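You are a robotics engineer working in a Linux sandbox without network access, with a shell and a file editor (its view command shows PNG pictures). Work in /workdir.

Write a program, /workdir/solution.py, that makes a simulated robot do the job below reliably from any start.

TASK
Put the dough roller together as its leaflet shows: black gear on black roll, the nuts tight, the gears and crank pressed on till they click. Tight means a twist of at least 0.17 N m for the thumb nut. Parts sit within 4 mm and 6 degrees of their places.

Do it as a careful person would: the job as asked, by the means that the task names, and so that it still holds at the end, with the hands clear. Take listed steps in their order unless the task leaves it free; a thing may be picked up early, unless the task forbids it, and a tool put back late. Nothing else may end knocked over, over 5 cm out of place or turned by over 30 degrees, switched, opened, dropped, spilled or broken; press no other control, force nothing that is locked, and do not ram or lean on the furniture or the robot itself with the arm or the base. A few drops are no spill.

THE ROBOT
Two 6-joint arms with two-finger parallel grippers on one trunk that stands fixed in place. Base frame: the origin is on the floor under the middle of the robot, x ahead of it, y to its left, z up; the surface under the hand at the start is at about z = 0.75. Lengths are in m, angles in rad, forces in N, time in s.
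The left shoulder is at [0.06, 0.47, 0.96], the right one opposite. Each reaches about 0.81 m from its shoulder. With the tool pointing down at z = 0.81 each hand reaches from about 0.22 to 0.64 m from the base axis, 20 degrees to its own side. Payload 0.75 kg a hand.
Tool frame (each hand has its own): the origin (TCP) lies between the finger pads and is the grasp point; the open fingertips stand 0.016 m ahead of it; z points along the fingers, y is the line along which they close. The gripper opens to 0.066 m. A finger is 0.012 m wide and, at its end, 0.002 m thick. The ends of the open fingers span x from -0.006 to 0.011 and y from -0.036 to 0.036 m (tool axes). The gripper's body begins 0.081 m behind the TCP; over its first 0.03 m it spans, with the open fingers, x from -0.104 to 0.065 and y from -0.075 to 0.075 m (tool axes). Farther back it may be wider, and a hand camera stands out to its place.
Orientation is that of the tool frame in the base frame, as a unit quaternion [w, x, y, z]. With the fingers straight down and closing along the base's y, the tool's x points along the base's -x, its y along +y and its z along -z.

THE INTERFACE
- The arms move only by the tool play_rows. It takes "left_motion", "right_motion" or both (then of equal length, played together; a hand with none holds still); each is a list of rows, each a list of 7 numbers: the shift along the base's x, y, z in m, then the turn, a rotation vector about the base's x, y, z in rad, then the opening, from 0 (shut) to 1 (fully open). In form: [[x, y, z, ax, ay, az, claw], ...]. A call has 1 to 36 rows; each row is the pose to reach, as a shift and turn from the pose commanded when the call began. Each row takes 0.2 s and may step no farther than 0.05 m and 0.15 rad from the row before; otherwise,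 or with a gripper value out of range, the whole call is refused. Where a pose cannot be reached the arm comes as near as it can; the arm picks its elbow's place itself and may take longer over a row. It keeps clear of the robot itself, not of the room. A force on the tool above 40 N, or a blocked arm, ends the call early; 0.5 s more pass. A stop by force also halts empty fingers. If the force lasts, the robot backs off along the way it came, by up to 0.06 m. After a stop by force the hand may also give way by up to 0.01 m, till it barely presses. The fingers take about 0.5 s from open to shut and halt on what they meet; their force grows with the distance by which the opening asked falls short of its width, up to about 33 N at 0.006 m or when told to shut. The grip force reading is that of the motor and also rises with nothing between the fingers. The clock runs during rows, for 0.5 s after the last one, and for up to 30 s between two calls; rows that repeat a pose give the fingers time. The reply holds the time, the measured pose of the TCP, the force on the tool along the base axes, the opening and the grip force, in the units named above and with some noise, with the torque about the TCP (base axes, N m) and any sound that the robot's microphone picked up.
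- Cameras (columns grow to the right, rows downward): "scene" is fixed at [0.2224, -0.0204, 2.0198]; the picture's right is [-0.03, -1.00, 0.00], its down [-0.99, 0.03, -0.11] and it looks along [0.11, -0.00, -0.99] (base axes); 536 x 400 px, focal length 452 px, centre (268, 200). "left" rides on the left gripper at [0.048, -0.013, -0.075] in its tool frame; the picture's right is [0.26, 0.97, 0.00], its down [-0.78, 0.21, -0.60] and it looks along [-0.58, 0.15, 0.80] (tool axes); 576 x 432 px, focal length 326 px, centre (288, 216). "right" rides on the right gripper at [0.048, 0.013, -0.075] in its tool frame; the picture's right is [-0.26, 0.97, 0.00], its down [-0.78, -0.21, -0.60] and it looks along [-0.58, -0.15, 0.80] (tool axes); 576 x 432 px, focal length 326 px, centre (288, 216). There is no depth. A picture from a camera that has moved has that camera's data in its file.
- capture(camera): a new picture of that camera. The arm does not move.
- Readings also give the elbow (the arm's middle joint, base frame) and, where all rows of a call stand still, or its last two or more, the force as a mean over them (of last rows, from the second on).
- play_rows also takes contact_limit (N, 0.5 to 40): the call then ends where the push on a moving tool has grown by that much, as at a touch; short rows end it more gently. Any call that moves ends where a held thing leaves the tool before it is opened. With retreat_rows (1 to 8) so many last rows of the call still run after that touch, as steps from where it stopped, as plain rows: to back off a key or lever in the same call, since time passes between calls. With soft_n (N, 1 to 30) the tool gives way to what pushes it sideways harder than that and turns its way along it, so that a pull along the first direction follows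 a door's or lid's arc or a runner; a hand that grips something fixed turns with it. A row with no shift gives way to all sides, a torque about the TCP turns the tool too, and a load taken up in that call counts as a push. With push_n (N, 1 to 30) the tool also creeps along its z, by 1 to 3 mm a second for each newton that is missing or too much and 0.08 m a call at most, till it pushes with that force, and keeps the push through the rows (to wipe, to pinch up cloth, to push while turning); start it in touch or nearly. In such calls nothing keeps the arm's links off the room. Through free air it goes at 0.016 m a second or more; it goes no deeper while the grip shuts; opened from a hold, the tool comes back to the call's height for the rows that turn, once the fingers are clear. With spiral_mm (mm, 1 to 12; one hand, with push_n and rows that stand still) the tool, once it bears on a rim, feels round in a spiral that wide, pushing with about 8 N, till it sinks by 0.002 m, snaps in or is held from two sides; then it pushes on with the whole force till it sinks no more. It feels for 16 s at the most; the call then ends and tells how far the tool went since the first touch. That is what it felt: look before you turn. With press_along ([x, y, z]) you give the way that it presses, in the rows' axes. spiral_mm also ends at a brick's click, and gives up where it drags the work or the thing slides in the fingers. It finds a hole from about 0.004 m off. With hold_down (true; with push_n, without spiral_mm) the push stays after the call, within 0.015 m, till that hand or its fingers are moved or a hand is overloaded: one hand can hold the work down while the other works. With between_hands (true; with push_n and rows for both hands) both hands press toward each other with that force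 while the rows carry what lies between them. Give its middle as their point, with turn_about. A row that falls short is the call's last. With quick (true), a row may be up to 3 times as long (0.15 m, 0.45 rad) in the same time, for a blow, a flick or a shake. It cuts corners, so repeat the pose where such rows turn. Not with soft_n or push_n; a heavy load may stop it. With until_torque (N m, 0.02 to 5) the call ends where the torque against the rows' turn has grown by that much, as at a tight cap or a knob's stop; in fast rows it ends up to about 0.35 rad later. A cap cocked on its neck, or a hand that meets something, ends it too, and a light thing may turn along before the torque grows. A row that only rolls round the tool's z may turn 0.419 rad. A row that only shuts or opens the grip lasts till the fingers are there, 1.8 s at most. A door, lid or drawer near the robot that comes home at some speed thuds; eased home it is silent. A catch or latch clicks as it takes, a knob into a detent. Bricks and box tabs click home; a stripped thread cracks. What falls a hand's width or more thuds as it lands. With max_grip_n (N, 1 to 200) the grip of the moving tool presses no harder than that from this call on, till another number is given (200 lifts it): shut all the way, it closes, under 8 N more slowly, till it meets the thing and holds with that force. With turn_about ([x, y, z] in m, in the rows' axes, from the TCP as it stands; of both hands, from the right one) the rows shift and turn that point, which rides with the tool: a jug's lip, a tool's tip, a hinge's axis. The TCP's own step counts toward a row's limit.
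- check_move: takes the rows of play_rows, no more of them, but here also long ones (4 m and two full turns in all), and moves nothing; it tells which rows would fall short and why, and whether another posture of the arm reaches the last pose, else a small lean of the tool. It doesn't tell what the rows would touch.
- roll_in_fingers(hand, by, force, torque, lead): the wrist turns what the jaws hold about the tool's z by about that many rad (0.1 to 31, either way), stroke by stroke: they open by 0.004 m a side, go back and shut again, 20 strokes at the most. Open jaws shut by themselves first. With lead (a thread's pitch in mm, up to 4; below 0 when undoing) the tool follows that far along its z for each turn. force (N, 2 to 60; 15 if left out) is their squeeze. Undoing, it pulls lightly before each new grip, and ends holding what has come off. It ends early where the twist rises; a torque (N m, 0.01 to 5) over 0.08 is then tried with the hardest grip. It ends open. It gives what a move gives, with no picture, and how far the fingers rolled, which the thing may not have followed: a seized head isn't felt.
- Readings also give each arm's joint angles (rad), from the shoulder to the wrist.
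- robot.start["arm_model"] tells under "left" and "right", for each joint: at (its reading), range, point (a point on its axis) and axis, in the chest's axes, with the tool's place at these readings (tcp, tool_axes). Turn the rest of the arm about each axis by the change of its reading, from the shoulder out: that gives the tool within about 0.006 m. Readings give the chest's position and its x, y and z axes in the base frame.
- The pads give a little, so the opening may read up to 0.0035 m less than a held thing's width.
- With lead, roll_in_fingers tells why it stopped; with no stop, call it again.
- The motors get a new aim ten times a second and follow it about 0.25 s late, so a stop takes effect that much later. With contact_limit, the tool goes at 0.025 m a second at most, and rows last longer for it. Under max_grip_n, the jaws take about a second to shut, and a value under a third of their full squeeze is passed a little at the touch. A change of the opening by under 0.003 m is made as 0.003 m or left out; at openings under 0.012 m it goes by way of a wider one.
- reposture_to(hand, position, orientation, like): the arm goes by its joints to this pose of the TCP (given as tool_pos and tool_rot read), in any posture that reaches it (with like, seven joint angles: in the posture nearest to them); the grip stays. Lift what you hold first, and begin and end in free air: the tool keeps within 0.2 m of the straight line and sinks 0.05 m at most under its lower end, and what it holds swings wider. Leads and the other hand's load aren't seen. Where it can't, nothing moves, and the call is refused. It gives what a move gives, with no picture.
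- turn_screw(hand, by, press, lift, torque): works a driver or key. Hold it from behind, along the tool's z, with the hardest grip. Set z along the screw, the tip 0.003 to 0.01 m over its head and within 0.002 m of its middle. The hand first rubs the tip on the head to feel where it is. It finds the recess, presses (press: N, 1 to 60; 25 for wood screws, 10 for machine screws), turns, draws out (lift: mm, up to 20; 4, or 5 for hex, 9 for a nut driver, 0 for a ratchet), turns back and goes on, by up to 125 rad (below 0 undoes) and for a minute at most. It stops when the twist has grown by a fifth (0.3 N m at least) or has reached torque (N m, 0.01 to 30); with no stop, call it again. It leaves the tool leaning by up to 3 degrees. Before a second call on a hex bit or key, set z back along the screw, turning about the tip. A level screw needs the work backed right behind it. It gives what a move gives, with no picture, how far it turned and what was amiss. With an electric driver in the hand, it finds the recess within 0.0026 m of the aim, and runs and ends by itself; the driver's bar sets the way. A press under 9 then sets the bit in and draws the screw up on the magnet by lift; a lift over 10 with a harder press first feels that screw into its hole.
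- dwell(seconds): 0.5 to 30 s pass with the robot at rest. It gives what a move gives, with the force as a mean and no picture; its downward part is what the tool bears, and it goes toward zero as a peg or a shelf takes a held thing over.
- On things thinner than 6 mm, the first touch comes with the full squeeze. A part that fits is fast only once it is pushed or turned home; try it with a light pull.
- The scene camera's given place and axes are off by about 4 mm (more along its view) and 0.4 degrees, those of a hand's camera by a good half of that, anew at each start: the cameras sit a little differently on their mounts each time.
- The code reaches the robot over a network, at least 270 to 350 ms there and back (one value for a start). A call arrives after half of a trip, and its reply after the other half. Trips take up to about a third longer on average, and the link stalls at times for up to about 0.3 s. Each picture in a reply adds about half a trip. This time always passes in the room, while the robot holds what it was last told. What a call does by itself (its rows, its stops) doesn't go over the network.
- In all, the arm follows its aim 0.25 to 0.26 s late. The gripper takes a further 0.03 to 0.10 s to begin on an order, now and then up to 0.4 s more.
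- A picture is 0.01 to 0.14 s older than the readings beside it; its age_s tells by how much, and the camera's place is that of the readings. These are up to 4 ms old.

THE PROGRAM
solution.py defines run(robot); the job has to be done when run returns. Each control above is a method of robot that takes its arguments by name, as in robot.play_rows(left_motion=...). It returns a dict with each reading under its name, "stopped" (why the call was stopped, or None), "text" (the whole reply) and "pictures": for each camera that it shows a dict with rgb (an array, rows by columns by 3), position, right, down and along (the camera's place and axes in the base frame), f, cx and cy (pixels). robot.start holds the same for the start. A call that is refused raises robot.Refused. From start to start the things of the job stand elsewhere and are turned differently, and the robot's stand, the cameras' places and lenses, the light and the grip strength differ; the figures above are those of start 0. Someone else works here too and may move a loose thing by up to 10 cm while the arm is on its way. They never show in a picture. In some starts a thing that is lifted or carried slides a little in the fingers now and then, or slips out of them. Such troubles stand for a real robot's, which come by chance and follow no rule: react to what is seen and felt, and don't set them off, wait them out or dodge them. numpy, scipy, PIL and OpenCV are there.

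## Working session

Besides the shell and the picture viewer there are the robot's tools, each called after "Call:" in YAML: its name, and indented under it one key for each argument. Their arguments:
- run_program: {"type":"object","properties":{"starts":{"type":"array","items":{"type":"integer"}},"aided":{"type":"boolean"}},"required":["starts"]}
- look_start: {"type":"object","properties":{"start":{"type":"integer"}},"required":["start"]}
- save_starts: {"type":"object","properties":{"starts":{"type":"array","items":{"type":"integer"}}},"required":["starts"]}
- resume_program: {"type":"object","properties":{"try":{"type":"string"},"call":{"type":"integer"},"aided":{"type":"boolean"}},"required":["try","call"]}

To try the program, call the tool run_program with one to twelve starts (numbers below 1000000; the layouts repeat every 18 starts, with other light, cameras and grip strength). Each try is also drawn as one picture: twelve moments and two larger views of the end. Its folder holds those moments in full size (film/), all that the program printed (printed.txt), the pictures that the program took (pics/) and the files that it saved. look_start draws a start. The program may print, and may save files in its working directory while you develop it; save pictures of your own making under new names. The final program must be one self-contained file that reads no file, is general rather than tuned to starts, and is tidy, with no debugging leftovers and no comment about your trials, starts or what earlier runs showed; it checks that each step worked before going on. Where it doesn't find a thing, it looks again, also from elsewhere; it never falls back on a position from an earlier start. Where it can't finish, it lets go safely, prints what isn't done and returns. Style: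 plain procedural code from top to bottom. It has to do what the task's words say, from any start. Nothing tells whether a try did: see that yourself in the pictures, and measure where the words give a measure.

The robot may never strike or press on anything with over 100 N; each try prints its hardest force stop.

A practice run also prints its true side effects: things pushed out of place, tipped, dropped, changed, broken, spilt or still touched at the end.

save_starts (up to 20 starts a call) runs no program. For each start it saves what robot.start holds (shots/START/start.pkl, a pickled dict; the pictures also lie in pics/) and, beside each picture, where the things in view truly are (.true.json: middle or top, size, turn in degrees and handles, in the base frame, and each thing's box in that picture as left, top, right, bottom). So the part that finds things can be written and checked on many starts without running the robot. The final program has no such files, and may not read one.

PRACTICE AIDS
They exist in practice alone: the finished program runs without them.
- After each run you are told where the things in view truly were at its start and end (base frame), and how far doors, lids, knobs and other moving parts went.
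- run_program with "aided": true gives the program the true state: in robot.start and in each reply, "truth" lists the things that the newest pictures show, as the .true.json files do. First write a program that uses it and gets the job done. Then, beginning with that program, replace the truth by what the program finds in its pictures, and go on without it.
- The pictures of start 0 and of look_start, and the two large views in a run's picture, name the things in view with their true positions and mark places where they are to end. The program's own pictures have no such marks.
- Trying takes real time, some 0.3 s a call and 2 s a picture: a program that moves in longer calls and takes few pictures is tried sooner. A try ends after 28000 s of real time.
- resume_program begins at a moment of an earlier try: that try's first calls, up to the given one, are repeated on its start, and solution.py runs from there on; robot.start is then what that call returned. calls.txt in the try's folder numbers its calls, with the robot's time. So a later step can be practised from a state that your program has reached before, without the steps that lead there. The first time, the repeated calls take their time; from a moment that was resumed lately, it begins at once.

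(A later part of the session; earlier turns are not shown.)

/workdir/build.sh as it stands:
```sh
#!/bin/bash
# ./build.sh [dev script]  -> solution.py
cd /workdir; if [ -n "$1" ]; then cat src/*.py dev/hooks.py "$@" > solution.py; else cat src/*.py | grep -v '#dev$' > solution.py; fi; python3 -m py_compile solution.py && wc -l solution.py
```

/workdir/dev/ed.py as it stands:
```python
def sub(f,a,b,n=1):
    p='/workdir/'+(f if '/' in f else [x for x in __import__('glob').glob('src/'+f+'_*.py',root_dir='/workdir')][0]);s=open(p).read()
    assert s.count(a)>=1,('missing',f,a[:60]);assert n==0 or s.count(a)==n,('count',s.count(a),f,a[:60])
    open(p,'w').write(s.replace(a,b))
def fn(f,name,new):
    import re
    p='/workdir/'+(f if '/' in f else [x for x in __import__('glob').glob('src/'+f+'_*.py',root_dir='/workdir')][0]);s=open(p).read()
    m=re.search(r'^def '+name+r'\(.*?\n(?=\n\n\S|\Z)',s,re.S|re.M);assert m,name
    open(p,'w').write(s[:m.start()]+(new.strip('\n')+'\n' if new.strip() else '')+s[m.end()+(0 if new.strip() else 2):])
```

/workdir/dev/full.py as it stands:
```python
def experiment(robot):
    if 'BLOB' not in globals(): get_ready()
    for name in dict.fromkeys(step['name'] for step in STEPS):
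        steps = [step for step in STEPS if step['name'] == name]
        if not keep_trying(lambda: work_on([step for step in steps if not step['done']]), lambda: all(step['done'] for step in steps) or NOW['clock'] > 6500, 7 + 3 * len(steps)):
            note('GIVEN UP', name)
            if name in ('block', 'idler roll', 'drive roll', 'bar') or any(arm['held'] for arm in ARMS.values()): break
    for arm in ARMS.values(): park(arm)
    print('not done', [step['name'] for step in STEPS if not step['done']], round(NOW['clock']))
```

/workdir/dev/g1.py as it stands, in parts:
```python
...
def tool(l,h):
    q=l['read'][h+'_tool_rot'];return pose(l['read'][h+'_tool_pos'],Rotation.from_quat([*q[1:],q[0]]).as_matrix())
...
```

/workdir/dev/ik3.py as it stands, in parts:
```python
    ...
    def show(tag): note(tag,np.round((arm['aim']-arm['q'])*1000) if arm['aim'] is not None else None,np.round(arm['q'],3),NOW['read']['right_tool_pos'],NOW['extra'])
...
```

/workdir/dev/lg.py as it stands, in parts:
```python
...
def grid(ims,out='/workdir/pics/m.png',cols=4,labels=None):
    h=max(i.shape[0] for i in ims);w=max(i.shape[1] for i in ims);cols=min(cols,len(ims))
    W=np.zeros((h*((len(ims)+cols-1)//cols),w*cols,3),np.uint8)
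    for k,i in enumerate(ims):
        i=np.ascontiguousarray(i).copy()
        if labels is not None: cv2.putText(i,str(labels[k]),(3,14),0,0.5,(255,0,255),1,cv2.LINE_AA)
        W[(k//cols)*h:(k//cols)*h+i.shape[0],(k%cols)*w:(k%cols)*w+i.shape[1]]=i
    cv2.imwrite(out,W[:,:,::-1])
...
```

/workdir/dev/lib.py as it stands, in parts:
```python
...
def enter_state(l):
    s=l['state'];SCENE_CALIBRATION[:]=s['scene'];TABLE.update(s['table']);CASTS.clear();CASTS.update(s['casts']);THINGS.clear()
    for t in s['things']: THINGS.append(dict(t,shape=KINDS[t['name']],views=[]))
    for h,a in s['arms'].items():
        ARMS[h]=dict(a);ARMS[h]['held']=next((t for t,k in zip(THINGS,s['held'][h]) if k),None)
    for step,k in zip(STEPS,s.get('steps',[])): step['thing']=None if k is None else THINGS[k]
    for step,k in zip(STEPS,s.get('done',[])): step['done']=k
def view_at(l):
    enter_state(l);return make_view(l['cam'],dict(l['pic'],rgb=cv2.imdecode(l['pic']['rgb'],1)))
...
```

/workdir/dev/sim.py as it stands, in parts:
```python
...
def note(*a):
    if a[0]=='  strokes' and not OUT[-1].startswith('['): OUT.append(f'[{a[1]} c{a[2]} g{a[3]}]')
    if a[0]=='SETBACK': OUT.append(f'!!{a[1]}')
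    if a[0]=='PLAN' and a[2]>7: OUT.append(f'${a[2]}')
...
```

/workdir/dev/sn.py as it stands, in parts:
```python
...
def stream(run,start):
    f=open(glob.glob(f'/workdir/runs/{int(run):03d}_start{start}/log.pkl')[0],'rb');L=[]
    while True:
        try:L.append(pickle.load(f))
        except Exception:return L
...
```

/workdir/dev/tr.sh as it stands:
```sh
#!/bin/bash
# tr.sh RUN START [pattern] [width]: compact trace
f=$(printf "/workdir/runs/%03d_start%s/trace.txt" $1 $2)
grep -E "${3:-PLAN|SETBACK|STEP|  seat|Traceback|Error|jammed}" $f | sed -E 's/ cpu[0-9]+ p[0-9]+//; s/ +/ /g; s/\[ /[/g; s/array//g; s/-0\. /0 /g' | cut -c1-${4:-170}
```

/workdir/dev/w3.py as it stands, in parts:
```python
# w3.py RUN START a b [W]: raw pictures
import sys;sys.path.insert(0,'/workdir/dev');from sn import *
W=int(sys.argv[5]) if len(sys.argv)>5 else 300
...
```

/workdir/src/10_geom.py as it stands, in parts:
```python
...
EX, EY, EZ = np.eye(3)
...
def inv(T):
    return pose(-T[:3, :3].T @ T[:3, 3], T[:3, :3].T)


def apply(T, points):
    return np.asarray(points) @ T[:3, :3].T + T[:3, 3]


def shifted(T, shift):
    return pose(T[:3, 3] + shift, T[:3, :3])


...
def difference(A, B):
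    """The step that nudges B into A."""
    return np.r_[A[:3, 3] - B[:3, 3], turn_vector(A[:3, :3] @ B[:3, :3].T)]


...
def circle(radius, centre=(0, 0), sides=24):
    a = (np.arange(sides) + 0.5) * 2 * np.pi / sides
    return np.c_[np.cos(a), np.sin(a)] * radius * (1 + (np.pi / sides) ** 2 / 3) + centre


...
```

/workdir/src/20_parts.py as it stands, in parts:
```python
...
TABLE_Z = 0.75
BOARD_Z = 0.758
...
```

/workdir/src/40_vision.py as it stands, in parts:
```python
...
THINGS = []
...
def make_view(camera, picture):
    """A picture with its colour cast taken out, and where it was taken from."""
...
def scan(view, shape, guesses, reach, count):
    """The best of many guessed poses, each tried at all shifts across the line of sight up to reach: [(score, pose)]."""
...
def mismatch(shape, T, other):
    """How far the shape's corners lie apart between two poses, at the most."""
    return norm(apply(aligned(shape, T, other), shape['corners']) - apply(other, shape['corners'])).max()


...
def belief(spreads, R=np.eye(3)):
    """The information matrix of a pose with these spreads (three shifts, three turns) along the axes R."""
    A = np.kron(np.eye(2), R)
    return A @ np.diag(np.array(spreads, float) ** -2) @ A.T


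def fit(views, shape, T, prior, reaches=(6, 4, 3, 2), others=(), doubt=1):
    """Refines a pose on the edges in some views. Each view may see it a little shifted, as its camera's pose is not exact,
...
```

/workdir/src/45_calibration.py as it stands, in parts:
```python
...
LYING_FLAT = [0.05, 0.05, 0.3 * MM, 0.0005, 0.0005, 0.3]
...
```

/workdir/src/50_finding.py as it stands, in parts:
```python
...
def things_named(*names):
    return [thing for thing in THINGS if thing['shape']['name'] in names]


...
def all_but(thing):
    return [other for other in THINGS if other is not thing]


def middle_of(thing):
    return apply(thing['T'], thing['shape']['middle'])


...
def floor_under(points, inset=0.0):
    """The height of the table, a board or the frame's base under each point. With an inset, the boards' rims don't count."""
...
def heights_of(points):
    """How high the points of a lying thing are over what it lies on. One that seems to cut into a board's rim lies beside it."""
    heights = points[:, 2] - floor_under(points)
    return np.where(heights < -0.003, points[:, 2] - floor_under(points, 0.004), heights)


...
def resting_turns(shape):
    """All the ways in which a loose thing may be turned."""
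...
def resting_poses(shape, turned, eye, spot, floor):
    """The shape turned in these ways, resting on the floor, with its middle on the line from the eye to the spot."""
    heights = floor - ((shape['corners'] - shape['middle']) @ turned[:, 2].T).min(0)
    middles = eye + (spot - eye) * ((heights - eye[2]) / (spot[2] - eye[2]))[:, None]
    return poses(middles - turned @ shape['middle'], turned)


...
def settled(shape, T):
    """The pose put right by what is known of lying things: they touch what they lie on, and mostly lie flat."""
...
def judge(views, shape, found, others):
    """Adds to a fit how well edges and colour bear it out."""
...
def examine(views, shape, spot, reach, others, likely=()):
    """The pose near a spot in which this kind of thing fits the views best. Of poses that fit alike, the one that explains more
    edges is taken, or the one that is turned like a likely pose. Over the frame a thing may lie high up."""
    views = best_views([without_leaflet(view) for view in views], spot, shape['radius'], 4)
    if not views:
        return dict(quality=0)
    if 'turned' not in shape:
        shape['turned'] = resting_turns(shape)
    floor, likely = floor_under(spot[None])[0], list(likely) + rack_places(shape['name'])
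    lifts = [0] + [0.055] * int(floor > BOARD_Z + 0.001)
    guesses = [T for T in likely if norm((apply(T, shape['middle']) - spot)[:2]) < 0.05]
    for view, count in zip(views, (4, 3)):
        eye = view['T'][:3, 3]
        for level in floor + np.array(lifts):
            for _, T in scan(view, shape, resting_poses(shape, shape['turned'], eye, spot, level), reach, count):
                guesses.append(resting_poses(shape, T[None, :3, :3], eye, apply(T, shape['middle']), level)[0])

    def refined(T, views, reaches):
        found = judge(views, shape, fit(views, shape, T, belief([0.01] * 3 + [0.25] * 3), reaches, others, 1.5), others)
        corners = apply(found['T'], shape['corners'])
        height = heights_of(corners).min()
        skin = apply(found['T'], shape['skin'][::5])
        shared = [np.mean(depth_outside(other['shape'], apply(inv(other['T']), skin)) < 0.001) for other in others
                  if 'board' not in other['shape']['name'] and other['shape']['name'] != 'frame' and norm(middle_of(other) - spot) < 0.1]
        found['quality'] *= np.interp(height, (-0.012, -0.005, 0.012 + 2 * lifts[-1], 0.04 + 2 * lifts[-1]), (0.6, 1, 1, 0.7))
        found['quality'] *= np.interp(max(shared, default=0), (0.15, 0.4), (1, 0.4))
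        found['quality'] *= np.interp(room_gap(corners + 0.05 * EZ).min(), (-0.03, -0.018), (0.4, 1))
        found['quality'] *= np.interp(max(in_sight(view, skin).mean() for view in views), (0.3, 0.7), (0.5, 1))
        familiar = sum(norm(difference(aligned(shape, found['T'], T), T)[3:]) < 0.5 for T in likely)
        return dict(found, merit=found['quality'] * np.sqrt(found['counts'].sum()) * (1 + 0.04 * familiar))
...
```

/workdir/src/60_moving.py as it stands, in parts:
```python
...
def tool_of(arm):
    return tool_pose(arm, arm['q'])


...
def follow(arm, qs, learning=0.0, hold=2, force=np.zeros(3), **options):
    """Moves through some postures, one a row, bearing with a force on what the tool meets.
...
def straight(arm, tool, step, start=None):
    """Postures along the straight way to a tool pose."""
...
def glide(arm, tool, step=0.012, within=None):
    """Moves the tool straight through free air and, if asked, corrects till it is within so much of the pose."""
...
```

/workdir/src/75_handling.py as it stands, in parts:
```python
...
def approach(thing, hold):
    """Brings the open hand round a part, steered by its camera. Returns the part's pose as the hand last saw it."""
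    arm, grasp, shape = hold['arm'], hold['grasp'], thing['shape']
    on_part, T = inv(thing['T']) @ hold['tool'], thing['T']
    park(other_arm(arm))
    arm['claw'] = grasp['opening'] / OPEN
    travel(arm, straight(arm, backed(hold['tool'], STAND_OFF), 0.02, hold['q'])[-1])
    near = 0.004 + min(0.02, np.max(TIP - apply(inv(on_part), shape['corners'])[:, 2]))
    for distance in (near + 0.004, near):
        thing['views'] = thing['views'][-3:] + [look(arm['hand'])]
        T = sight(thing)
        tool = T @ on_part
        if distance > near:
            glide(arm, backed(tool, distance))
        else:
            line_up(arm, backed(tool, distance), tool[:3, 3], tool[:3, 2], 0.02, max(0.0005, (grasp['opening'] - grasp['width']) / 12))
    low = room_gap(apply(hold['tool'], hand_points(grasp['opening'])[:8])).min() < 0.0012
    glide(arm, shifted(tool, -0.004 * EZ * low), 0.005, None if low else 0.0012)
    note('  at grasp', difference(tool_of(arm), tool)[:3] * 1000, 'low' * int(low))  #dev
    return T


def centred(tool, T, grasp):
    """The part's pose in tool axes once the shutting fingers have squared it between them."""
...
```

```bash
cd /workdir && cat > /tmp/e3.py <<'EOF'
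import sys
sys.path.insert(0,'/workdir/dev')
from ed import *
sub('50',"""        shape['turned'] = resting_turns(shape)
""","""        shape['turned'] = resting_turns(shape)
        shape['flat'] = shape['turned'][(shape['turned'][:, 2] @ shape['rests'].T).max(1) > 0.9999]
""")
sub('50',"""    for view, count in zip(views, (4, 3)):
        eye = view['T'][:3, 3]
        for level in floor + np.array(lifts):
            for _, T in scan(view, shape, resting_poses(shape, shape['turned'], eye, spot, level), reach, count):
""","""    for view, count in zip(views, (4, 3)):
        eye = view['T'][:3, 3]
        for turned, level, wanted in [(shape['turned'], floor + lift, count) for lift in lifts] + [(shape['flat'], floor, 1)]:
            for _, T in scan(view, shape, resting_poses(shape, turned, eye, spot, level), reach, wanted):
""")
EOF
python3 /tmp/e3.py; dev/tr.sh 31 27 'inspect|DRAG|RESULT|search' 200; cat dev/hooks.py | sed -n 1,200p | grep -n "def \|truth" | head -40
```

```text
[1215 2549s] DRAG (0, -1.9, 25) [-41.9 27.29 0. ] 5 [0.53 -0.59 -0.61] [0.49 1.18 0.78 0.78 0.41 -0.98]
[1229 2586s] inspect guard 0.76 at [637. 113. 752.] up [0.01 -0.9 0.43] err [2. -3. 0.] tilt 64
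[1229 2586s] RESULT [-44.61 38.26 -0.72 0.57 -0.07 -18.64] of [-41.9 27.29 0. ]
[1229 2586s] DRAG (-20, -1.9, 25) [-42.54 26.28 0. ] 5 [0.41 -0.25 -0.88] [0.58 1.04 0.88 0 0.74 0 ]
[1240 2614s] inspect guard 0.45 at [609. 133. 770.] up [0.01 1. -0.08] err [2. -2. 18.] tilt 64
[1242 2618s] inspect guard 0.44 at [607. 136. 755.] up [-0.08 -0.96 0.27] err [0. 1. 3.] tilt 64
[1251 2643s] search guard 0.61 at [607. 136. 774.] up [0.03 -1. -0.07] err [0. 1. 22.] tilt 64
[1255 2653s] inspect guard 0.63 at [609. 133. 751.] up [0. -0.9 0.43] err [2. -2. -1.] tilt 64
[1255 2653s] RESULT [-41.39 18.58 -1.33 0.42 0.24 -24.86] of [-42.54 26.28 0. ]
[1255 2653s] DRAG (0, -1.9, 30) [20.92 34.09 0 ] 4 [0.35 -0.14 -0.93] [0.57 1.01 0.9 -0.09 0.87 0.22]
[1267 2684s] inspect guard 0.36 at [624. 160. 761.] up [-0.03 -0.98 0.22] err [-3. -1. 9.] tilt 64
[1269 2691s] inspect guard 0.41 at [629. 163. 772.] up [-0.01 1. 0.03] err [2. 2. 20.] tilt 64
[1278 2714s] search guard 0.61 at [627. 163. 771.] up [0.03 -1. -0.02] err [0 2. 19.] tilt 64
[1282 2726s] inspect guard 0.62 at [629. 159. 751.] up [0. -0.9 0.44] err [2. -2. -1.] tilt 64
[1282 2726s] RESULT [22.01 25.95 0.14 0.33 0 4.12] of [20.92 34.09 0 ]
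[1282 2726s] DRAG (0, -1.9, 30) [-35.11 19.17 0. ] 8 [0.37 -0.14 -0.92] [0.51 1.01 0.91 -0.07 0.83 0.16]
[1294 2756s] inspect guard 0.49 at [598. 173. 766.] up [0.04 -0.98 0.18] err [2. 0 14.] tilt 64
[1296 2759s] inspect guard 0.34 at [593. 161. 776.] up [0 0.96 -0.27] err [-3. -12. 24.] tilt 64
[1305 2781s] search guard 0.65 at [599. 167. 771.] up [0.03 0.99 0.13] err [3. -6. 19.] tilt 64
[1309 2790s] inspect guard 0.55 at [597. 164. 783.] up [0.01 0.94 0.34] err [1. -9. 31.] tilt 64
[1311 2796s] inspect guard 0.48 at [598. 168. 778.] up [0.02 0.99 0.16] err [2. -5. 26.] tilt 64
[1311 2796s] RESULT [-30.49 13.76 9.09 -9.28 -169.44 -53.76] of [-35.11 19.17 0. ]
[1311 2796s] DRAG (0, -1.9, 30) [-19.56 -34.89 0. ] 4 [0.26 0 -0.96] [0.54 0.98 0.95 -0.14 1.01 -2.57]
[1323 2822s] inspect guard 0.51 at [597. 163. 760.] up [0.01 -0.61 0.79] err [2. -7. 8.] tilt 64
[1325 2827s] inspect guard 0.44 at [596. 166. 761.] up [0. -0.64 0.77] err [1. -4. 9.] tilt 64
[1334 2852s] search guard 0.64 at [597. 165. 777.] up [-0.02 0.99 0.15] err [2. -5. 25.] tilt 64
[1338 2866s] inspect guard 0.66 at [595. 170. 759.] up [-0.01 -0.88 0.48] err [0. 0. 7.] tilt 64
[1338 2866s] RESULT [-2.81 -3. -2.9 8.2 168.88 58.15] of [-19.56 -34.89 0. ]
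[1338 2866s] DRAG (0, -1.9, 30) [34.89 -19.56 0 ] 5 [0.4 -0.14 -0.91] [0.53 0.85 1.21 -0.12 0.67 0.24]
[1350 2900s] inspect guard 0.65 at [602. 167. 752.] up [0 -0.9 0.43] err [2. -2. 0.] tilt 64
[1350 2900s] RESULT [7.23 -3.07 -5.14 -3.2 -0.28 -0.08] of [34.89 -19.56 0 ]
6:LOGF = open('log.pkl', 'wb'); TR = open('trace.txt', 'w', buffering=1); NOW = dict(clock=0, calls=0, pics=0, read=None, truth=None)
7:def note(*a): print(f"[{NOW['calls']} {NOW['clock']:.0f}s cpu{time.process_time():.0f} p{NOW['pics']}]", *a, file=TR)
8:def keep(**d): pickle.dump(d, LOGF); LOGF.flush()
9:def state():
14:    def __init__(s, r): s.r = r; s.Refused = r.Refused; s.start = r.start; NOW['read'] = r.start
15:    def __getattr__(s, name):
16:        def f(**kw):
20:            if r.get('truth'): NOW['truth'] = r['truth']
23:                keep(cam=kw['camera'], pic=p, read={k: v for k, v in NOW['read'].items() if k not in ('pictures', 'arm_model', 'truth')}, truth=r.get('truth'), state=state(), call=NOW['calls'], where=[f.name for f in traceback.extract_stack()[-7:-1]])
32:def begin(robot):
49:def run(robot):
56:def truth_of(name, c):
57:    tt = [t for t in (NOW['truth'] or []) if NAMES[name] in t['name']]
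59:def truth_error(shape, T):
60:    c = apply(T, shape['middle']); t = truth_of(shape['name'], c)
62:def truth_seat(step):
63:    f = truth_of('frame', np.zeros(3)); c = apply(frame_pose() @ step['T'], KINDS[step['name']]['middle']); t = truth_of(step['name'], c)
67:def snap(tag, views, shape, seen, others=()):
72:def pic(tag, hand):
75:def in_frame(arm): return apply(inv(frame_pose()), tool_of(arm)[:3, 3]) * 1000
76:def felt(arm): r = NOW['read']; h = arm['hand']; return f"F {r[h + '_contact_force']} T {r[h + '_torque']} w {r[h + '_gripper_width']} g {r[h + '_grasp_force']}"
77:def truths(name): return [(np.round(np.array(t['centre']) * 1000, 1), {k: v for k, v in t.items() if k not in ('centre', 'name', 'size', 'box', 'boxes', 'top')}) for t in NOW['truth'] or [] if NAMES[name] in t['name']]
79:def where(arm, T, way):
```

```bash
cd /workdir && cat > dev/z5.py <<'EOF'
# re-run examine on the last n hand pictures before some calls: z5.py RUN START name call:n ...
exec(open('dev/w12.py').read().split("if __name__")[0])
run,s,name=int(sys.argv[1]),int(sys.argv[2]),sys.argv[3]
L=[l for l in stream(run,s) if 'pic' in l]
ims=[]
for a in sys.argv[4:]:
    c,n=map(int,a.split(':'))
    ls=[l for l in L if l['call']<=c][-n:]
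    V=[view_at(l) for l in ls];t=things_named(name)[0];t0=time.time()
    f=examine(V,t['shape'],middle_of(t),0.008+0.3*t['shape']['radius'],all_but(t),[t['T']])
    tr=[x for x in ls[-1]['truth'] or [] if name in x['name']]
    T=settled(t['shape'],f['T'])
    print(a,round(f['quality'],2),f['counts'],'up',f['T'][2,:3],'settled',T[2,:3],apply(T,t['shape']['middle'])*1000,[np.array(x['centre'])*1000 for x in tr],f'{time.time()-t0:.1f}s',heights_of(apply(f['T'],t['shape']['corners'])).min()*1000)
    ims+=[cv2.resize(show(v,[(t['shape'],S)],size=(320,240)),(320,240)) for v,S in list(zip(f['views'],f['seen']))[:2]]
grid(ims,cols=4)
EOF
python3 dev/z5.py 31 27 guard 1240:2 1242:3 1251:4 1267:2 1269:3 1278:4 1294:2 1305:4 1311:3 1323:2 1334:4 1338:2
```

```text
1240:2 0.71 [153 189] up [ 0.01 -0.9   0.44] settled [ 0.01 -0.9   0.44] [609.39 133.32 750.99] [array([607., 135., 752.])] 0.8s -7.585970886693882
1242:3 0.72 [153 128 189] up [ 0.   -0.9   0.44] settled [ 0.   -0.9   0.44] [609.15 133.14 750.94] [array([607., 135., 752.])] 0.8s -7.448757595725386
1251:4 0.65 [242 190 222 231] up [ 0.02  0.97 -0.25] settled [ 0.02  0.97 -0.25] [609.2  134.25 771.49] [array([607., 135., 752.])] 0.8s -2.384083694564443
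1267:2 0.36 [195 187] up [-0.03 -0.98  0.22] settled [-0.03 -0.98  0.22] [624.12 160.04 761.49] [array([627., 161., 752.])] 0.6s -3.545876446979346
1269:3 0.41 [229 231 205] up [-0.01  1.    0.03] settled [-0.01  1.    0.03] [628.63 163.21 772.45] [array([627., 161., 752.])] 0.7s -0.09971957957410904
1278:4 0.58 [253 196 245 236] up [-0.01  0.98 -0.18] settled [-0.01  0.98 -0.18] [628.73 161.32 777.48] [array([627., 161., 752.])] 0.8s -1.9017160917986775
1294:2 0.49 [125 192] up [ 0.04 -0.98  0.18] settled [ 0.04 -0.98  0.18] [598.18 172.85 769.2 ] [array([596., 173., 752.])] 0.6s -3.25778949861133
1305:4 0.61 [241 248 190 178] up [-0.03  0.99 -0.12] settled [-0.03  0.99 -0.12] [597.81 170.41 776.82] [array([596., 173., 752.])] 0.8s -3.125404328467196
1311:3 0.48 [249 249 228] up [0.02 0.99 0.16] settled [0.02 0.99 0.16] [598.08 168.37 775.34] [array([596., 173., 752.])] 0.8s 5.049575629282321
1323:2 0.51 [134 138] up [ 0.01 -0.61  0.79] settled [ 0.01 -0.61  0.79] [596.61 163.32 760.43] [array([595., 170., 752.])] 0.6s -5.690953298887136
1334:4 0.62 [185 226 185 179] up [0.   0.99 0.14] settled [0.   0.99 0.14] [597.16 163.82 773.82] [array([595., 170., 752.])] 0.8s 3.929399732581773
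1338:2 0.66 [186 195] up [-0.01 -0.88  0.48] settled [-0.01 -0.88  0.48] [595.07 170.   759.04] [array([595., 170., 752.])] 0.7s 0.13280713367302965
```

View /workdir/pics/m.png

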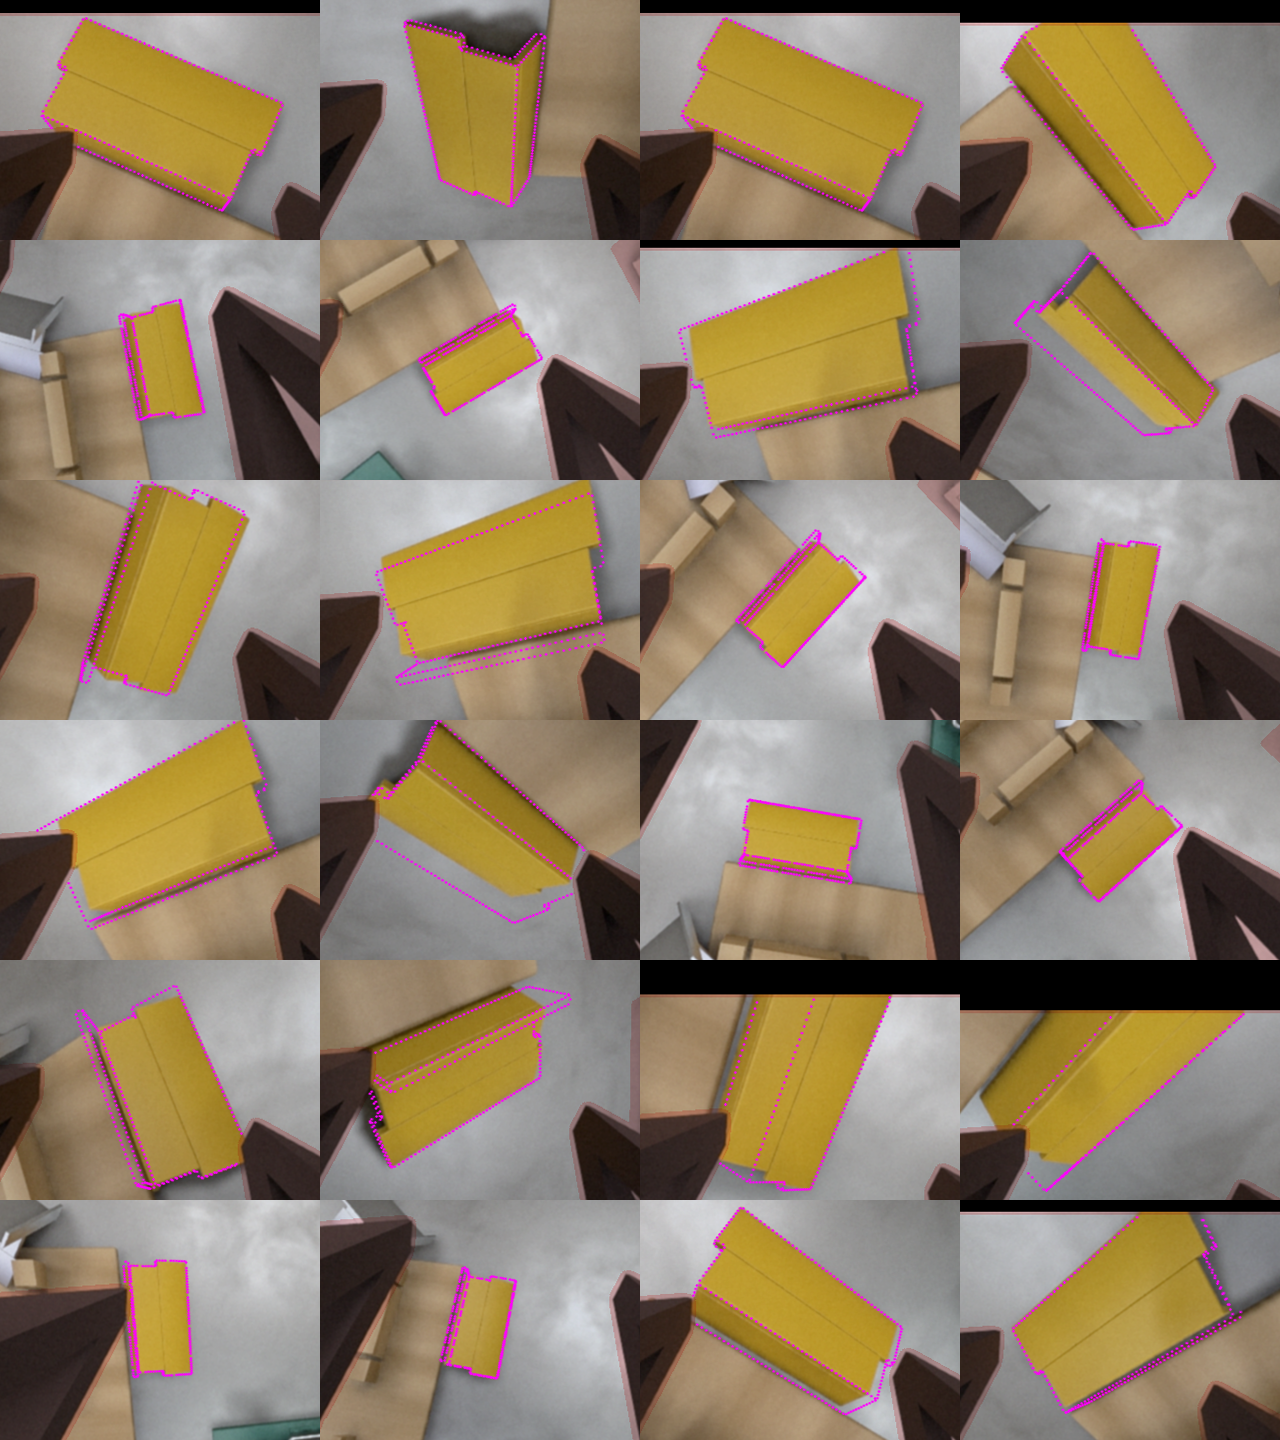

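```bash
cd /workdir && cat > /tmp/z6.py <<'EOF'
exec(open('dev/w12.py').read().split("if __name__")[0])
run,s,name=31,27,'guard'
L=[l for l in stream(run,s) if 'pic' in l]
enter_state([l for l in L if l['call']>1283][0]);Ttrue=things_named(name)[0]['T'].copy()
for c,n in ((1267,2),(1269,3),(1278,4)):
    ls=[l for l in L if l['call']<=c][-n:]
    V=[view_at(l) for l in ls];t=things_named(name)[0];sh=t['shape'];others=all_but(t)
    f=judge(V,sh,fit(V,sh,Ttrue,belief([0.01]*3+[0.25]*3),(9,6,4,3),others,1.5),others)
    b=things_named('rack board')[0]
    loc=apply(inv(b['T']),apply(f['T'],sh['corners']))
    print(c,f['quality'],f['counts'],f['edges'],f['T'][2,:3],heights_of(apply(f['T'],sh['corners'])).min(),b['shape']['solids'][0].max((0,1))*1000,loc[loc[:,2]<0.003].round(4)*1000, 'spot',middle_of(t)*1000,apply(Ttrue,sh['middle'])*1000)
    g=fit(V,b['shape'],b['T'],belief(LYING_FLAT),(8,6,4,3),[o for o in THINGS if o is not b],3);print(' board',difference(g['T'],b['T'])*1000)
    sh['turned']=resting_turns(sh);flat=sh['turned'][(sh['turned'][:,2]@sh['rests'].T).max(1)>0.9999]
    for v in V:
        r=scan(v,sh,resting_poses(sh,flat,v['T'][:3,3],middle_of(t),TABLE_Z),0.008+0.3*sh['radius'],4)
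        print('   ',[(round(float(sc),2),T[2,:3].round(1).tolist(),round(mismatch(sh,T,Ttrue)*1000)) for sc,T in r])
print([ (x['name'],x['centre'],x.get('turn')) for x in L[-1]['truth'] if 'rack' in x['name'] or 'board' in x['name']])
EOF
python3 /tmp/z6.py
```

```text
1267 0.8179646329411558 [173 181] [0.86 0.88] [ 0.01 -0.9   0.43] -0.009541702015173015 [118.6 159.    8. ] [[149.8  80.6   0.7]
 [140.4 190.2   1.2]
 [138.8 190.1  -2.2]
 [148.1  80.5  -2.8]
 [ 82.1 180.3  -1.5]
 [ 90.6  80.6  -2. ]
 [ 78.5 179.9   0.2]
 [ 87.   80.3  -0.3]] spot [629.94 167.26 751.05] [628.84 159.32 751.37]
 board [ 0.08 -1.33  0.07 -0.06 -0.01 30.08]
    [(0.95, [-0.0, -0.9, 0.4], 8), (0.87, [-0.0, -0.9, 0.4], 10), (0.86, [-0.0, 1.0, -0.0], 111), (0.84, [-0.0, 1.0, 0.0], 68)]
    [(0.86, [-0.0, -0.9, 0.4], 9), (0.76, [-0.0, -0.9, 0.4], 16), (0.74, [-0.0, -0.9, 0.4], 19), (0.72, [-0.0, 1.0, -0.1], 113)]
1269 0.8174344243496617 [174 194 168] [0.86 0.87 0.87] [ 0.   -0.9   0.43] -0.009470584244372637 [118.6 159.    8. ] [[149.8  80.8   0.6]
 [140.4 190.4   1.1]
 [138.7 190.3  -2.3]
 [148.1  80.7  -2.8]
 [ 82.1 180.4  -1.5]
 [ 90.6  80.8  -1.9]
 [ 78.5 180.1   0.2]
 [ 87.   80.5  -0.2]] spot [629.94 167.26 751.05] [628.84 159.32 751.37]
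 board [ 0.68 -0.01  0.07 -0.07 -0.03  9.68]
    [(0.95, [-0.0, -0.9, 0.4], 8), (0.87, [-0.0, -0.9, 0.4], 10), (0.86, [-0.0, 1.0, -0.0], 111), (0.84, [-0.0, 1.0, 0.0], 68)]
    [(0.86, [-0.0, -0.9, 0.4], 9), (0.76, [-0.0, -0.9, 0.4], 16), (0.74, [-0.0, -0.9, 0.4], 19), (0.72, [-0.0, 1.0, -0.1], 113)]
    [(1.01, [0.0, -0.9, 0.5], 127), (1.0, [-0.0, -0.9, 0.4], 7), (0.98, [0.0, 1.0, -0.0], 112), (0.94, [0.0, 1.0, -0.0], 114)]
1278 0.8512561812074602 [145 137 144 137] [0.89 0.92 0.9  0.89] [ 0.01 -0.9   0.44] -0.011796575790381292 [118.6 159.    8. ] [[149.5  81.3  -1.8]
 [140.  190.9  -0.6]
 [138.4 190.8  -4. ]
 [147.8  81.2  -5.2]
 [ 81.7 180.9  -3.1]
 [ 90.3  81.2  -4.2]
 [ 78.1 180.5  -1.4]
 [ 86.7  80.9  -2.5]] spot [629.94 167.26 751.05] [628.84 159.32 751.37]
 board [ 3.7   3.77  0.1  -0.11  0.01  8.67]
    [(1.04, [-0.0, -0.9, 0.4], 5), (0.99, [-0.0, 1.0, -0.0], 112), (0.96, [-0.0, 1.0, -0.0], 113), (0.95, [0.0, 1.0, 0.0], 71)]
    [(1.0, [0.0, -0.9, 0.4], 128), (0.98, [-0.0, -0.9, 0.4], 6), (0.94, [0.0, 1.0, -0.0], 112), (0.93, [-0.0, 1.0, 0.0], 66)]
    [(1.02, [-0.0, -0.9, 0.4], 5), (0.98, [-0.0, 1.0, -0.0], 113), (0.97, [0.0, 1.0, 0.0], 68), (0.92, [-0.0, 1.0, -0.0], 112)]
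    [(1.01, [-0.0, -0.9, 0.4], 5), (0.98, [-0.0, -0.9, 0.4], 9), (0.97, [-0.0, 1.0, -0.0], 114), (0.96, [-0.0, 1.0, -0.0], 112)]
[]
```

```bash
cd /workdir && sed -n 15,96p src/20_parts.py | grep -n -i -A4 "board" | cut -c1-240; grep -n -i "board" truth.txt | head -8 | cut -c1-300
```

```text
66:    define('rack board', [box(-118.6, 118.6, -159, 159, 0, 8)] + racks, 'wood', 4, yaw_step=2)
67-    cradles = [box(x, x + 12, y, y + 4, 8, 20) for x in (69, 129) for y in (-27, 13)]
68:    define('gear board', [box(-169.2, 169.2, -164.1, 164.1, 0, 8)] + cradles, 'wood', 5, yaw_step=2)
69-    define('leaflet', [prism(0, [(0, 0), (175, 0), (151, 264.5)], -211.7, 211.7)], 'white', 8, yaw_step=2)
70-
71-
72-def define_fingers():
```

```bash
cd /workdir && cat > /tmp/z7.py <<'EOF'
exec(open('dev/w12.py').read().split("if __name__")[0])
L=[l for l in stream(31,27) if 'pic' in l]
ims=[]
for l in [l for l in L if 1243<l['call']<=1251][:4]:
    v=view_at(l);b=things_named('rack board')[0]
    ims.append(show(v,[(b['shape'],b['T'])]))
print(b['T'],b['quality'])
L=[l for l in stream(26,27) if 'pic' in l and l['cam']=='scene']
v=view_at([l for l in stream(26,27) if 'pic' in l][30]);v=make_view('scene',dict(L[0]['pic'],rgb=cv2.imdecode(L[0]['pic']['rgb'],1)))
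ims.append(cv2.resize(show(v,[(t['shape'],t['T']) for t in things_named('rack board','gear board')]),(576,432)))
grid(ims,cols=3)
EOF
python3 /tmp/z7.py
```

```text
[[-0.14  0.99 -0.    0.51]
 [-0.99 -0.14 -0.    0.29]
 [-0.    0.    1.    0.75]
 [ 0.    0.    0.    1.  ]] 0.7133198521290767
```

View /workdir/pics/m.png

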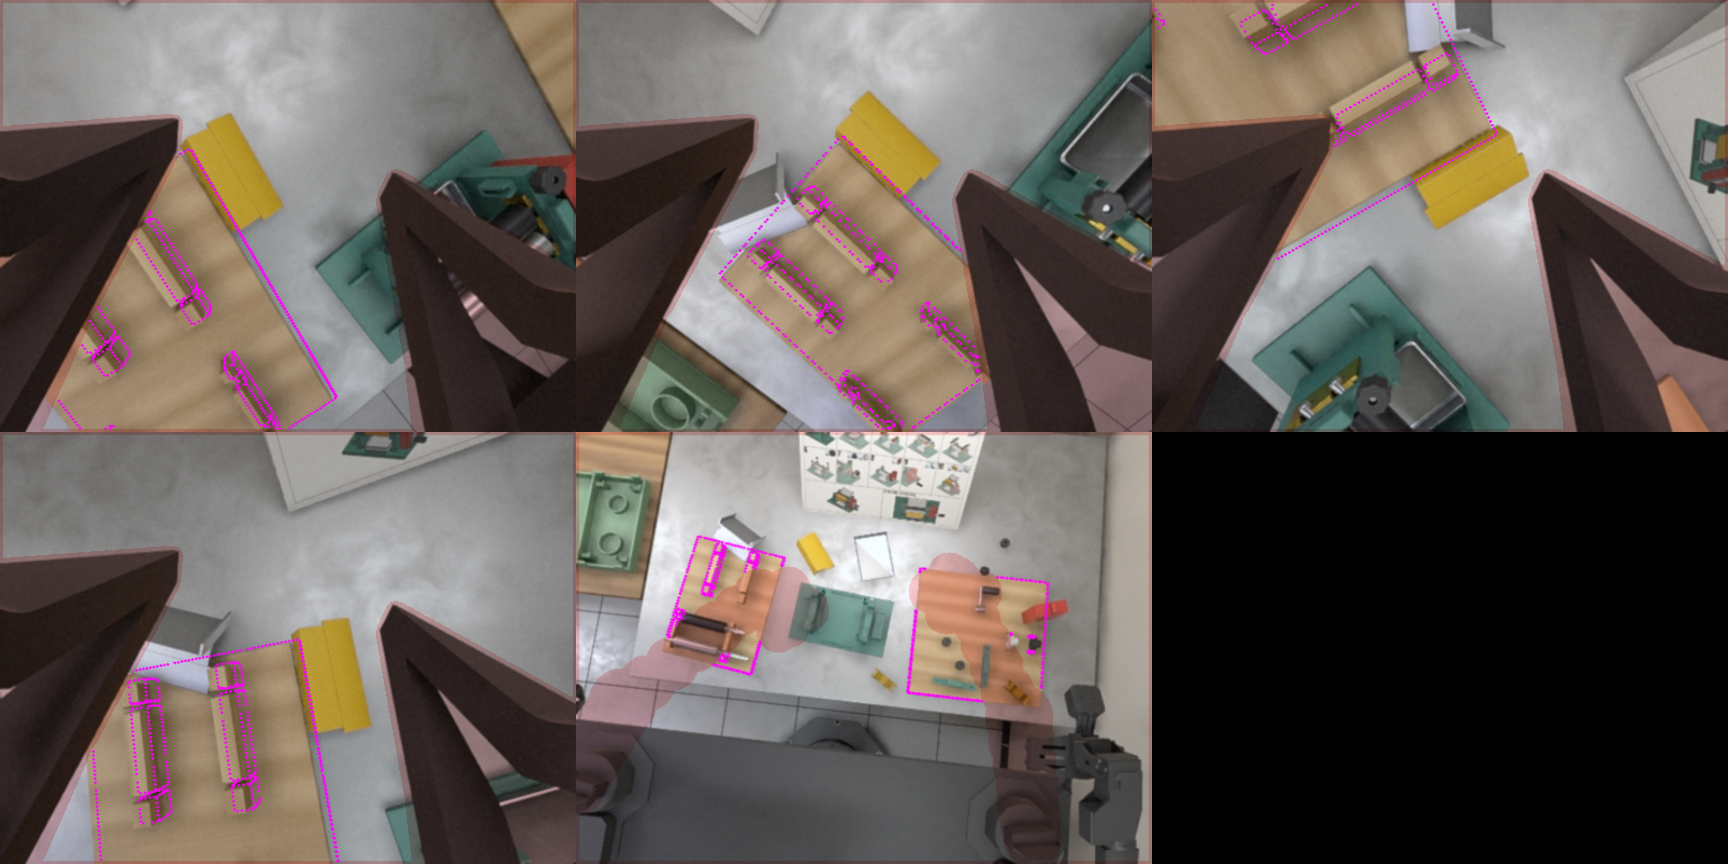

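```bash
cd /workdir && cat > /tmp/e4.py <<'EOF'
import sys
sys.path.insert(0,'/workdir/dev')
from ed import *
sub('50',"""        for turned, level, wanted in [(shape['turned'], floor + lift, count) for lift in lifts] + [(shape['flat'], floor, 1)]:
""","""        for turned, level, wanted in [(shape['turned'], floor + lift, count) for lift in lifts] + [(shape['flat'], level, 1) for level in floors]:
""")
sub('50',"""    lifts = [0] + [0.055] * int(floor > BOARD_Z + 0.001)
""","""    floors = np.unique(floor_under(spot + np.c_[circle(shape['radius'], sides=8), np.zeros(8)]))
    lifts = [0] + [0.055] * int(floor > BOARD_Z + 0.001)
""")
EOF
python3 /tmp/e4.py; python3 dev/z5.py 31 27 guard 1240:2 1242:3 1251:4 1267:2 1269:3 1278:4 1294:2 1305:4 1311:3 1323:2 1334:4 1338:2 | cut -c1-200
```

```text
1240:2 0.71 [153 189] up [ 0.01 -0.9   0.44] settled [ 0.01 -0.9   0.44] [609.39 133.32 750.99] [array([607., 135., 752.])] 0.9s -7.585970886693882
1242:3 0.72 [153 128 189] up [ 0.   -0.9   0.44] settled [ 0.   -0.9   0.44] [609.15 133.14 750.94] [array([607., 135., 752.])] 0.8s -7.448757595725386
1251:4 0.65 [242 190 222 231] up [ 0.02  0.97 -0.25] settled [ 0.02  0.97 -0.25] [609.2  134.25 771.49] [array([607., 135., 752.])] 0.8s -2.384083694564443
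1267:2 0.61 [176 194] up [ 0.01 -0.9   0.43] settled [ 0.01 -0.9   0.43] [628.33 158.74 750.92] [array([627., 161., 752.])] 0.7s -9.583758313129964
1269:3 0.49 [167 164 166] up [ 0.02 -0.89  0.45] settled [ 0.02 -0.89  0.45] [624.81 160.46 753.44] [array([627., 161., 752.])] 0.9s -7.088498426896517
1278:4 0.58 [253 196 245 236] up [-0.01  0.98 -0.18] settled [-0.01  0.98 -0.18] [628.73 161.32 777.48] [array([627., 161., 752.])] 0.9s -1.9017160917986775
1294:2 0.61 [144 171] up [ 0.01 -0.9   0.43] settled [ 0.01 -0.9   0.43] [598.81 170.62 751.04] [array([596., 173., 752.])] 0.7s -9.687944561357353
1305:4 0.61 [241 248 190 178] up [-0.03  0.99 -0.12] settled [-0.03  0.99 -0.12] [597.81 170.41 776.82] [array([596., 173., 752.])] 0.9s -3.125404328467196
1311:3 0.62 [156 172 156] up [ 0.   -0.9   0.44] settled [ 0.   -0.9   0.44] [598.66 170.83 750.91] [array([596., 173., 752.])] 0.9s -9.201904404524065
1323:2 0.51 [134 138] up [ 0.01 -0.61  0.79] settled [ 0.01 -0.61  0.79] [596.61 163.32 760.43] [array([595., 170., 752.])] 0.7s -5.690953298887136
1334:4 0.62 [185 225 185 179] up [0.   0.99 0.15] settled [0.   0.99 0.15] [597.08 163.72 773.65] [array([595., 170., 752.])] 0.9s 4.556247622654053
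1338:2 0.58 [193 201] up [-0.01 -0.88  0.48] settled [-0.01 -0.88  0.48] [600.62 169.57 759.38] [array([595., 170., 752.])] 0.7s -0.471886409206701
```

```bash
cd /workdir && cat > /tmp/e5.py <<'EOF'
import sys
sys.path.insert(0,'/workdir/dev')
from ed import *
sub('50',"""        found['quality'] *= np.interp(height, (-0.012, -0.005, 0.012 + 2 * lifts[-1], 0.04 + 2 * lifts[-1]), (0.6, 1, 1, 0.7))
""","""        found['quality'] *= np.interp(height, (-0.012, -0.005, 0.012 + 2 * lifts[-1], 0.04 + 2 * lifts[-1]), (0.87, 1, 1, 0.7))
        found['quality'] *= np.interp(corners[:, 2].min() - TABLE_Z, (-0.012, -0.005), (0.7, 1))
""")
sub('75',"""    glide(arm, shifted(tool, -0.004 * EZ * low), 0.005, None if low else 0.0012)
""","""    glide(arm, shifted(tool, -0.004 * EZ * low), 0.005, None if low else 0.0012)
    for _ in range(3):
        if low and tool_of(arm)[2, 3] > tool[2, 3] + 0.002:
            note('  lower', difference(tool_of(arm), tool)[:3] * 1000)  #dev
            follow(arm, straight(arm, shifted(tool, -0.004 * EZ), 0.003), 0.3, force=-1.5 * EZ)
""")
EOF
python3 /tmp/e5.py; python3 dev/z5.py 31 27 guard 1240:2 1242:3 1251:4 1267:2 1269:3 1278:4 1294:2 1305:4 1311:3 1323:2 1334:4 1338:2 | cut -c1-200; cat runs/026_start*/trace.txt | grep "at grasp" | grep low | awk '{gsub(/\]/,"",$(NF-1)); print $(NF-1)}' | sort -n | awk '{a[NR]=$1} END {print NR, a[1], a[int(NR*.1)], a[int(NR*.25)], a[int(NR*.5)], a[int(NR*.75)], a[int(NR*.9)], a[NR]}'
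```

```text
1240:2 0.79 [153 189] up [ 0.01 -0.9   0.44] settled [ 0.01 -0.9   0.44] [609.39 133.32 750.99] [array([607., 135., 752.])] 0.9s -7.585970886693882
1242:3 0.8 [153 128 189] up [ 0.   -0.9   0.44] settled [ 0.   -0.9   0.44] [609.15 133.14 750.94] [array([607., 135., 752.])] 0.9s -7.448757595725386
1251:4 0.65 [242 190 222 231] up [ 0.02  0.97 -0.25] settled [ 0.02  0.97 -0.25] [609.2  134.25 771.49] [array([607., 135., 752.])] 0.9s -2.384083694564443
1267:2 0.75 [176 194] up [ 0.01 -0.9   0.43] settled [ 0.01 -0.9   0.43] [628.33 158.74 750.92] [array([627., 161., 752.])] 0.8s -9.583758313129964
1269:3 0.53 [167 164 166] up [ 0.02 -0.89  0.45] settled [ 0.02 -0.89  0.45] [624.81 160.46 753.44] [array([627., 161., 752.])] 0.9s -7.088498426896517
1278:4 0.75 [145 137 137 144] up [ 0.01 -0.9   0.44] settled [ 0.01 -0.9   0.44] [628.99 159.03 748.87] [array([627., 161., 752.])] 0.9s -11.785089935976046
1294:2 0.77 [144 171] up [ 0.01 -0.9   0.43] settled [ 0.01 -0.9   0.43] [598.81 170.62 751.04] [array([596., 173., 752.])] 0.8s -9.687944561357353
1305:4 0.76 [124 141 120 117] up [ 0.01 -0.9   0.44] settled [ 0.01 -0.9   0.44] [598.83 170.87 748.53] [array([596., 173., 752.])] 1.0s -12.073674866402984
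1311:3 0.76 [158 172 155] up [ 0.   -0.9   0.44] settled [ 0.   -0.9   0.44] [598.68 170.83 751.02] [array([596., 173., 752.])] 1.0s -9.074170172917452
1323:2 0.51 [134 138] up [ 0.01 -0.61  0.79] settled [ 0.01 -0.61  0.79] [596.61 163.32 760.43] [array([595., 170., 752.])] 0.8s -5.690953298887136
1334:4 0.62 [185 225 185 179] up [0.   0.99 0.15] settled [0.   0.99 0.15] [597.08 163.72 773.65] [array([595., 170., 752.])] 1.0s 4.556247622654053
1338:2 0.69 [153 188] up [-0.01 -0.9   0.44] settled [-0.01 -0.9   0.44] [597.31 168.42 752.36] [array([595., 170., 752.])] 0.8s -8.16605589277708
18 -3.81 -3.81 0.54 1.87 3.21 3.78 6.75
```

```bash
cd /workdir && python3 - <<'EOF'
import sys
sys.path.insert(0,'/workdir/dev')
from ed import *
sub('75',"""    for _ in range(3):
        if low and tool_of(arm)[2, 3] > tool[2, 3] + 0.002:""","""    for _ in range(2):
        if low and tool_of(arm)[2, 3] > tool[2, 3] + 0.0025:""")
EOF
(timeout 570 python3 dev/sim.py 9 0 11 guard > /tmp/o1 2>&1 &  timeout 570 python3 dev/sim.py 30 12 guard > /tmp/o2 2>&1; wait; cat /tmp/o1 /tmp/o2)
```

```text
9 (61s)  block.r0:0>0v FRAME $inf [133 cinf g70] DRAG(guard [-51. -48.] 0deg dbt-1.2 9s) $inf [493 c4.4 g0] PUSH(guard [-4. 25.] -10deg dbt0.3 25s) $inf [500 c6.2 g70] PUSH(guard [-55.  41.] -40deg dbt-0.8 21s) $16.0 guard.l15:16>16v guard.l17:5>70
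0 (27s)  block.l0:0>0v nut.r0:0>0v tray.r0:5>5v FRAME $inf [365 c2.3 g49] DRAG(guard [-4. 44.] 0deg dbt-0.6 20s) $10.4 guard.l26:44>44v guard.l23:5>70
11 (5s)  block.r0:0>0v block.l0:0>0v FRAME $12.5 guard.l27:44>44v guard.l17:5>70
30 (61s)  block.r0:0>0v FRAME $inf [220 cinf g94] DRAG(guard [ 9. 98.] 0deg dbt-1.7 13s) $inf [412 cinf g71] PUSH(guard [ 5. 39.] -24deg dbt-1.1 14s) $inf [363 c3.1 g70] PUSH(guard [-30.  18.] -41deg dbt-0.8 13s) $inf [376 c1.8 g97] DRAG(guard [-97.   9.] 0deg dbt-1.7 14s) guard.l11:5>70
12 (65s)  block.r0:0>0v FRAME $inf [227 cinf g98] DRAG(guard [  7. 101.] 0deg dbt-1.8 14s) $inf [433 cinf g66] DRAG(guard [ 5. 85.] 0deg dbt-1.0 15s) $inf [312 c4.6 g93] PUSH(guard [-49. -16.] -39deg dbt-1.5 13s) $inf [146 c2.6 g17] PUSH(guard [-57.   0.] -10deg dbt0.1 17s) guard.l17:5>70
```

```bash
cd /workdir && python3 dev/lint.py | tail -5; ./build.sh dev/full.py && cp -r src bak/src_c15b && timeout 500 python3 dev/smoke.py 2>&1 | tail -5
```

```text
unused local stops in drag
unused local before in forget_frame
unused local name in truths
unused local way in where
unused ['FORCE_SECOND', 'SNAPS', 'TRUTH', 'across_x', 'run', 'sys', 'truths']
2967 solution.py
  down 0.006 [-0.06  0.02 -0.08]
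[[-0.5  -0.36 -0.79  0.65]
 [ 0.87 -0.21 -0.45  0.18]
 [ 0.   -0.91  0.42  0.75]
 [ 0.    0.    0.    1.  ]]
```

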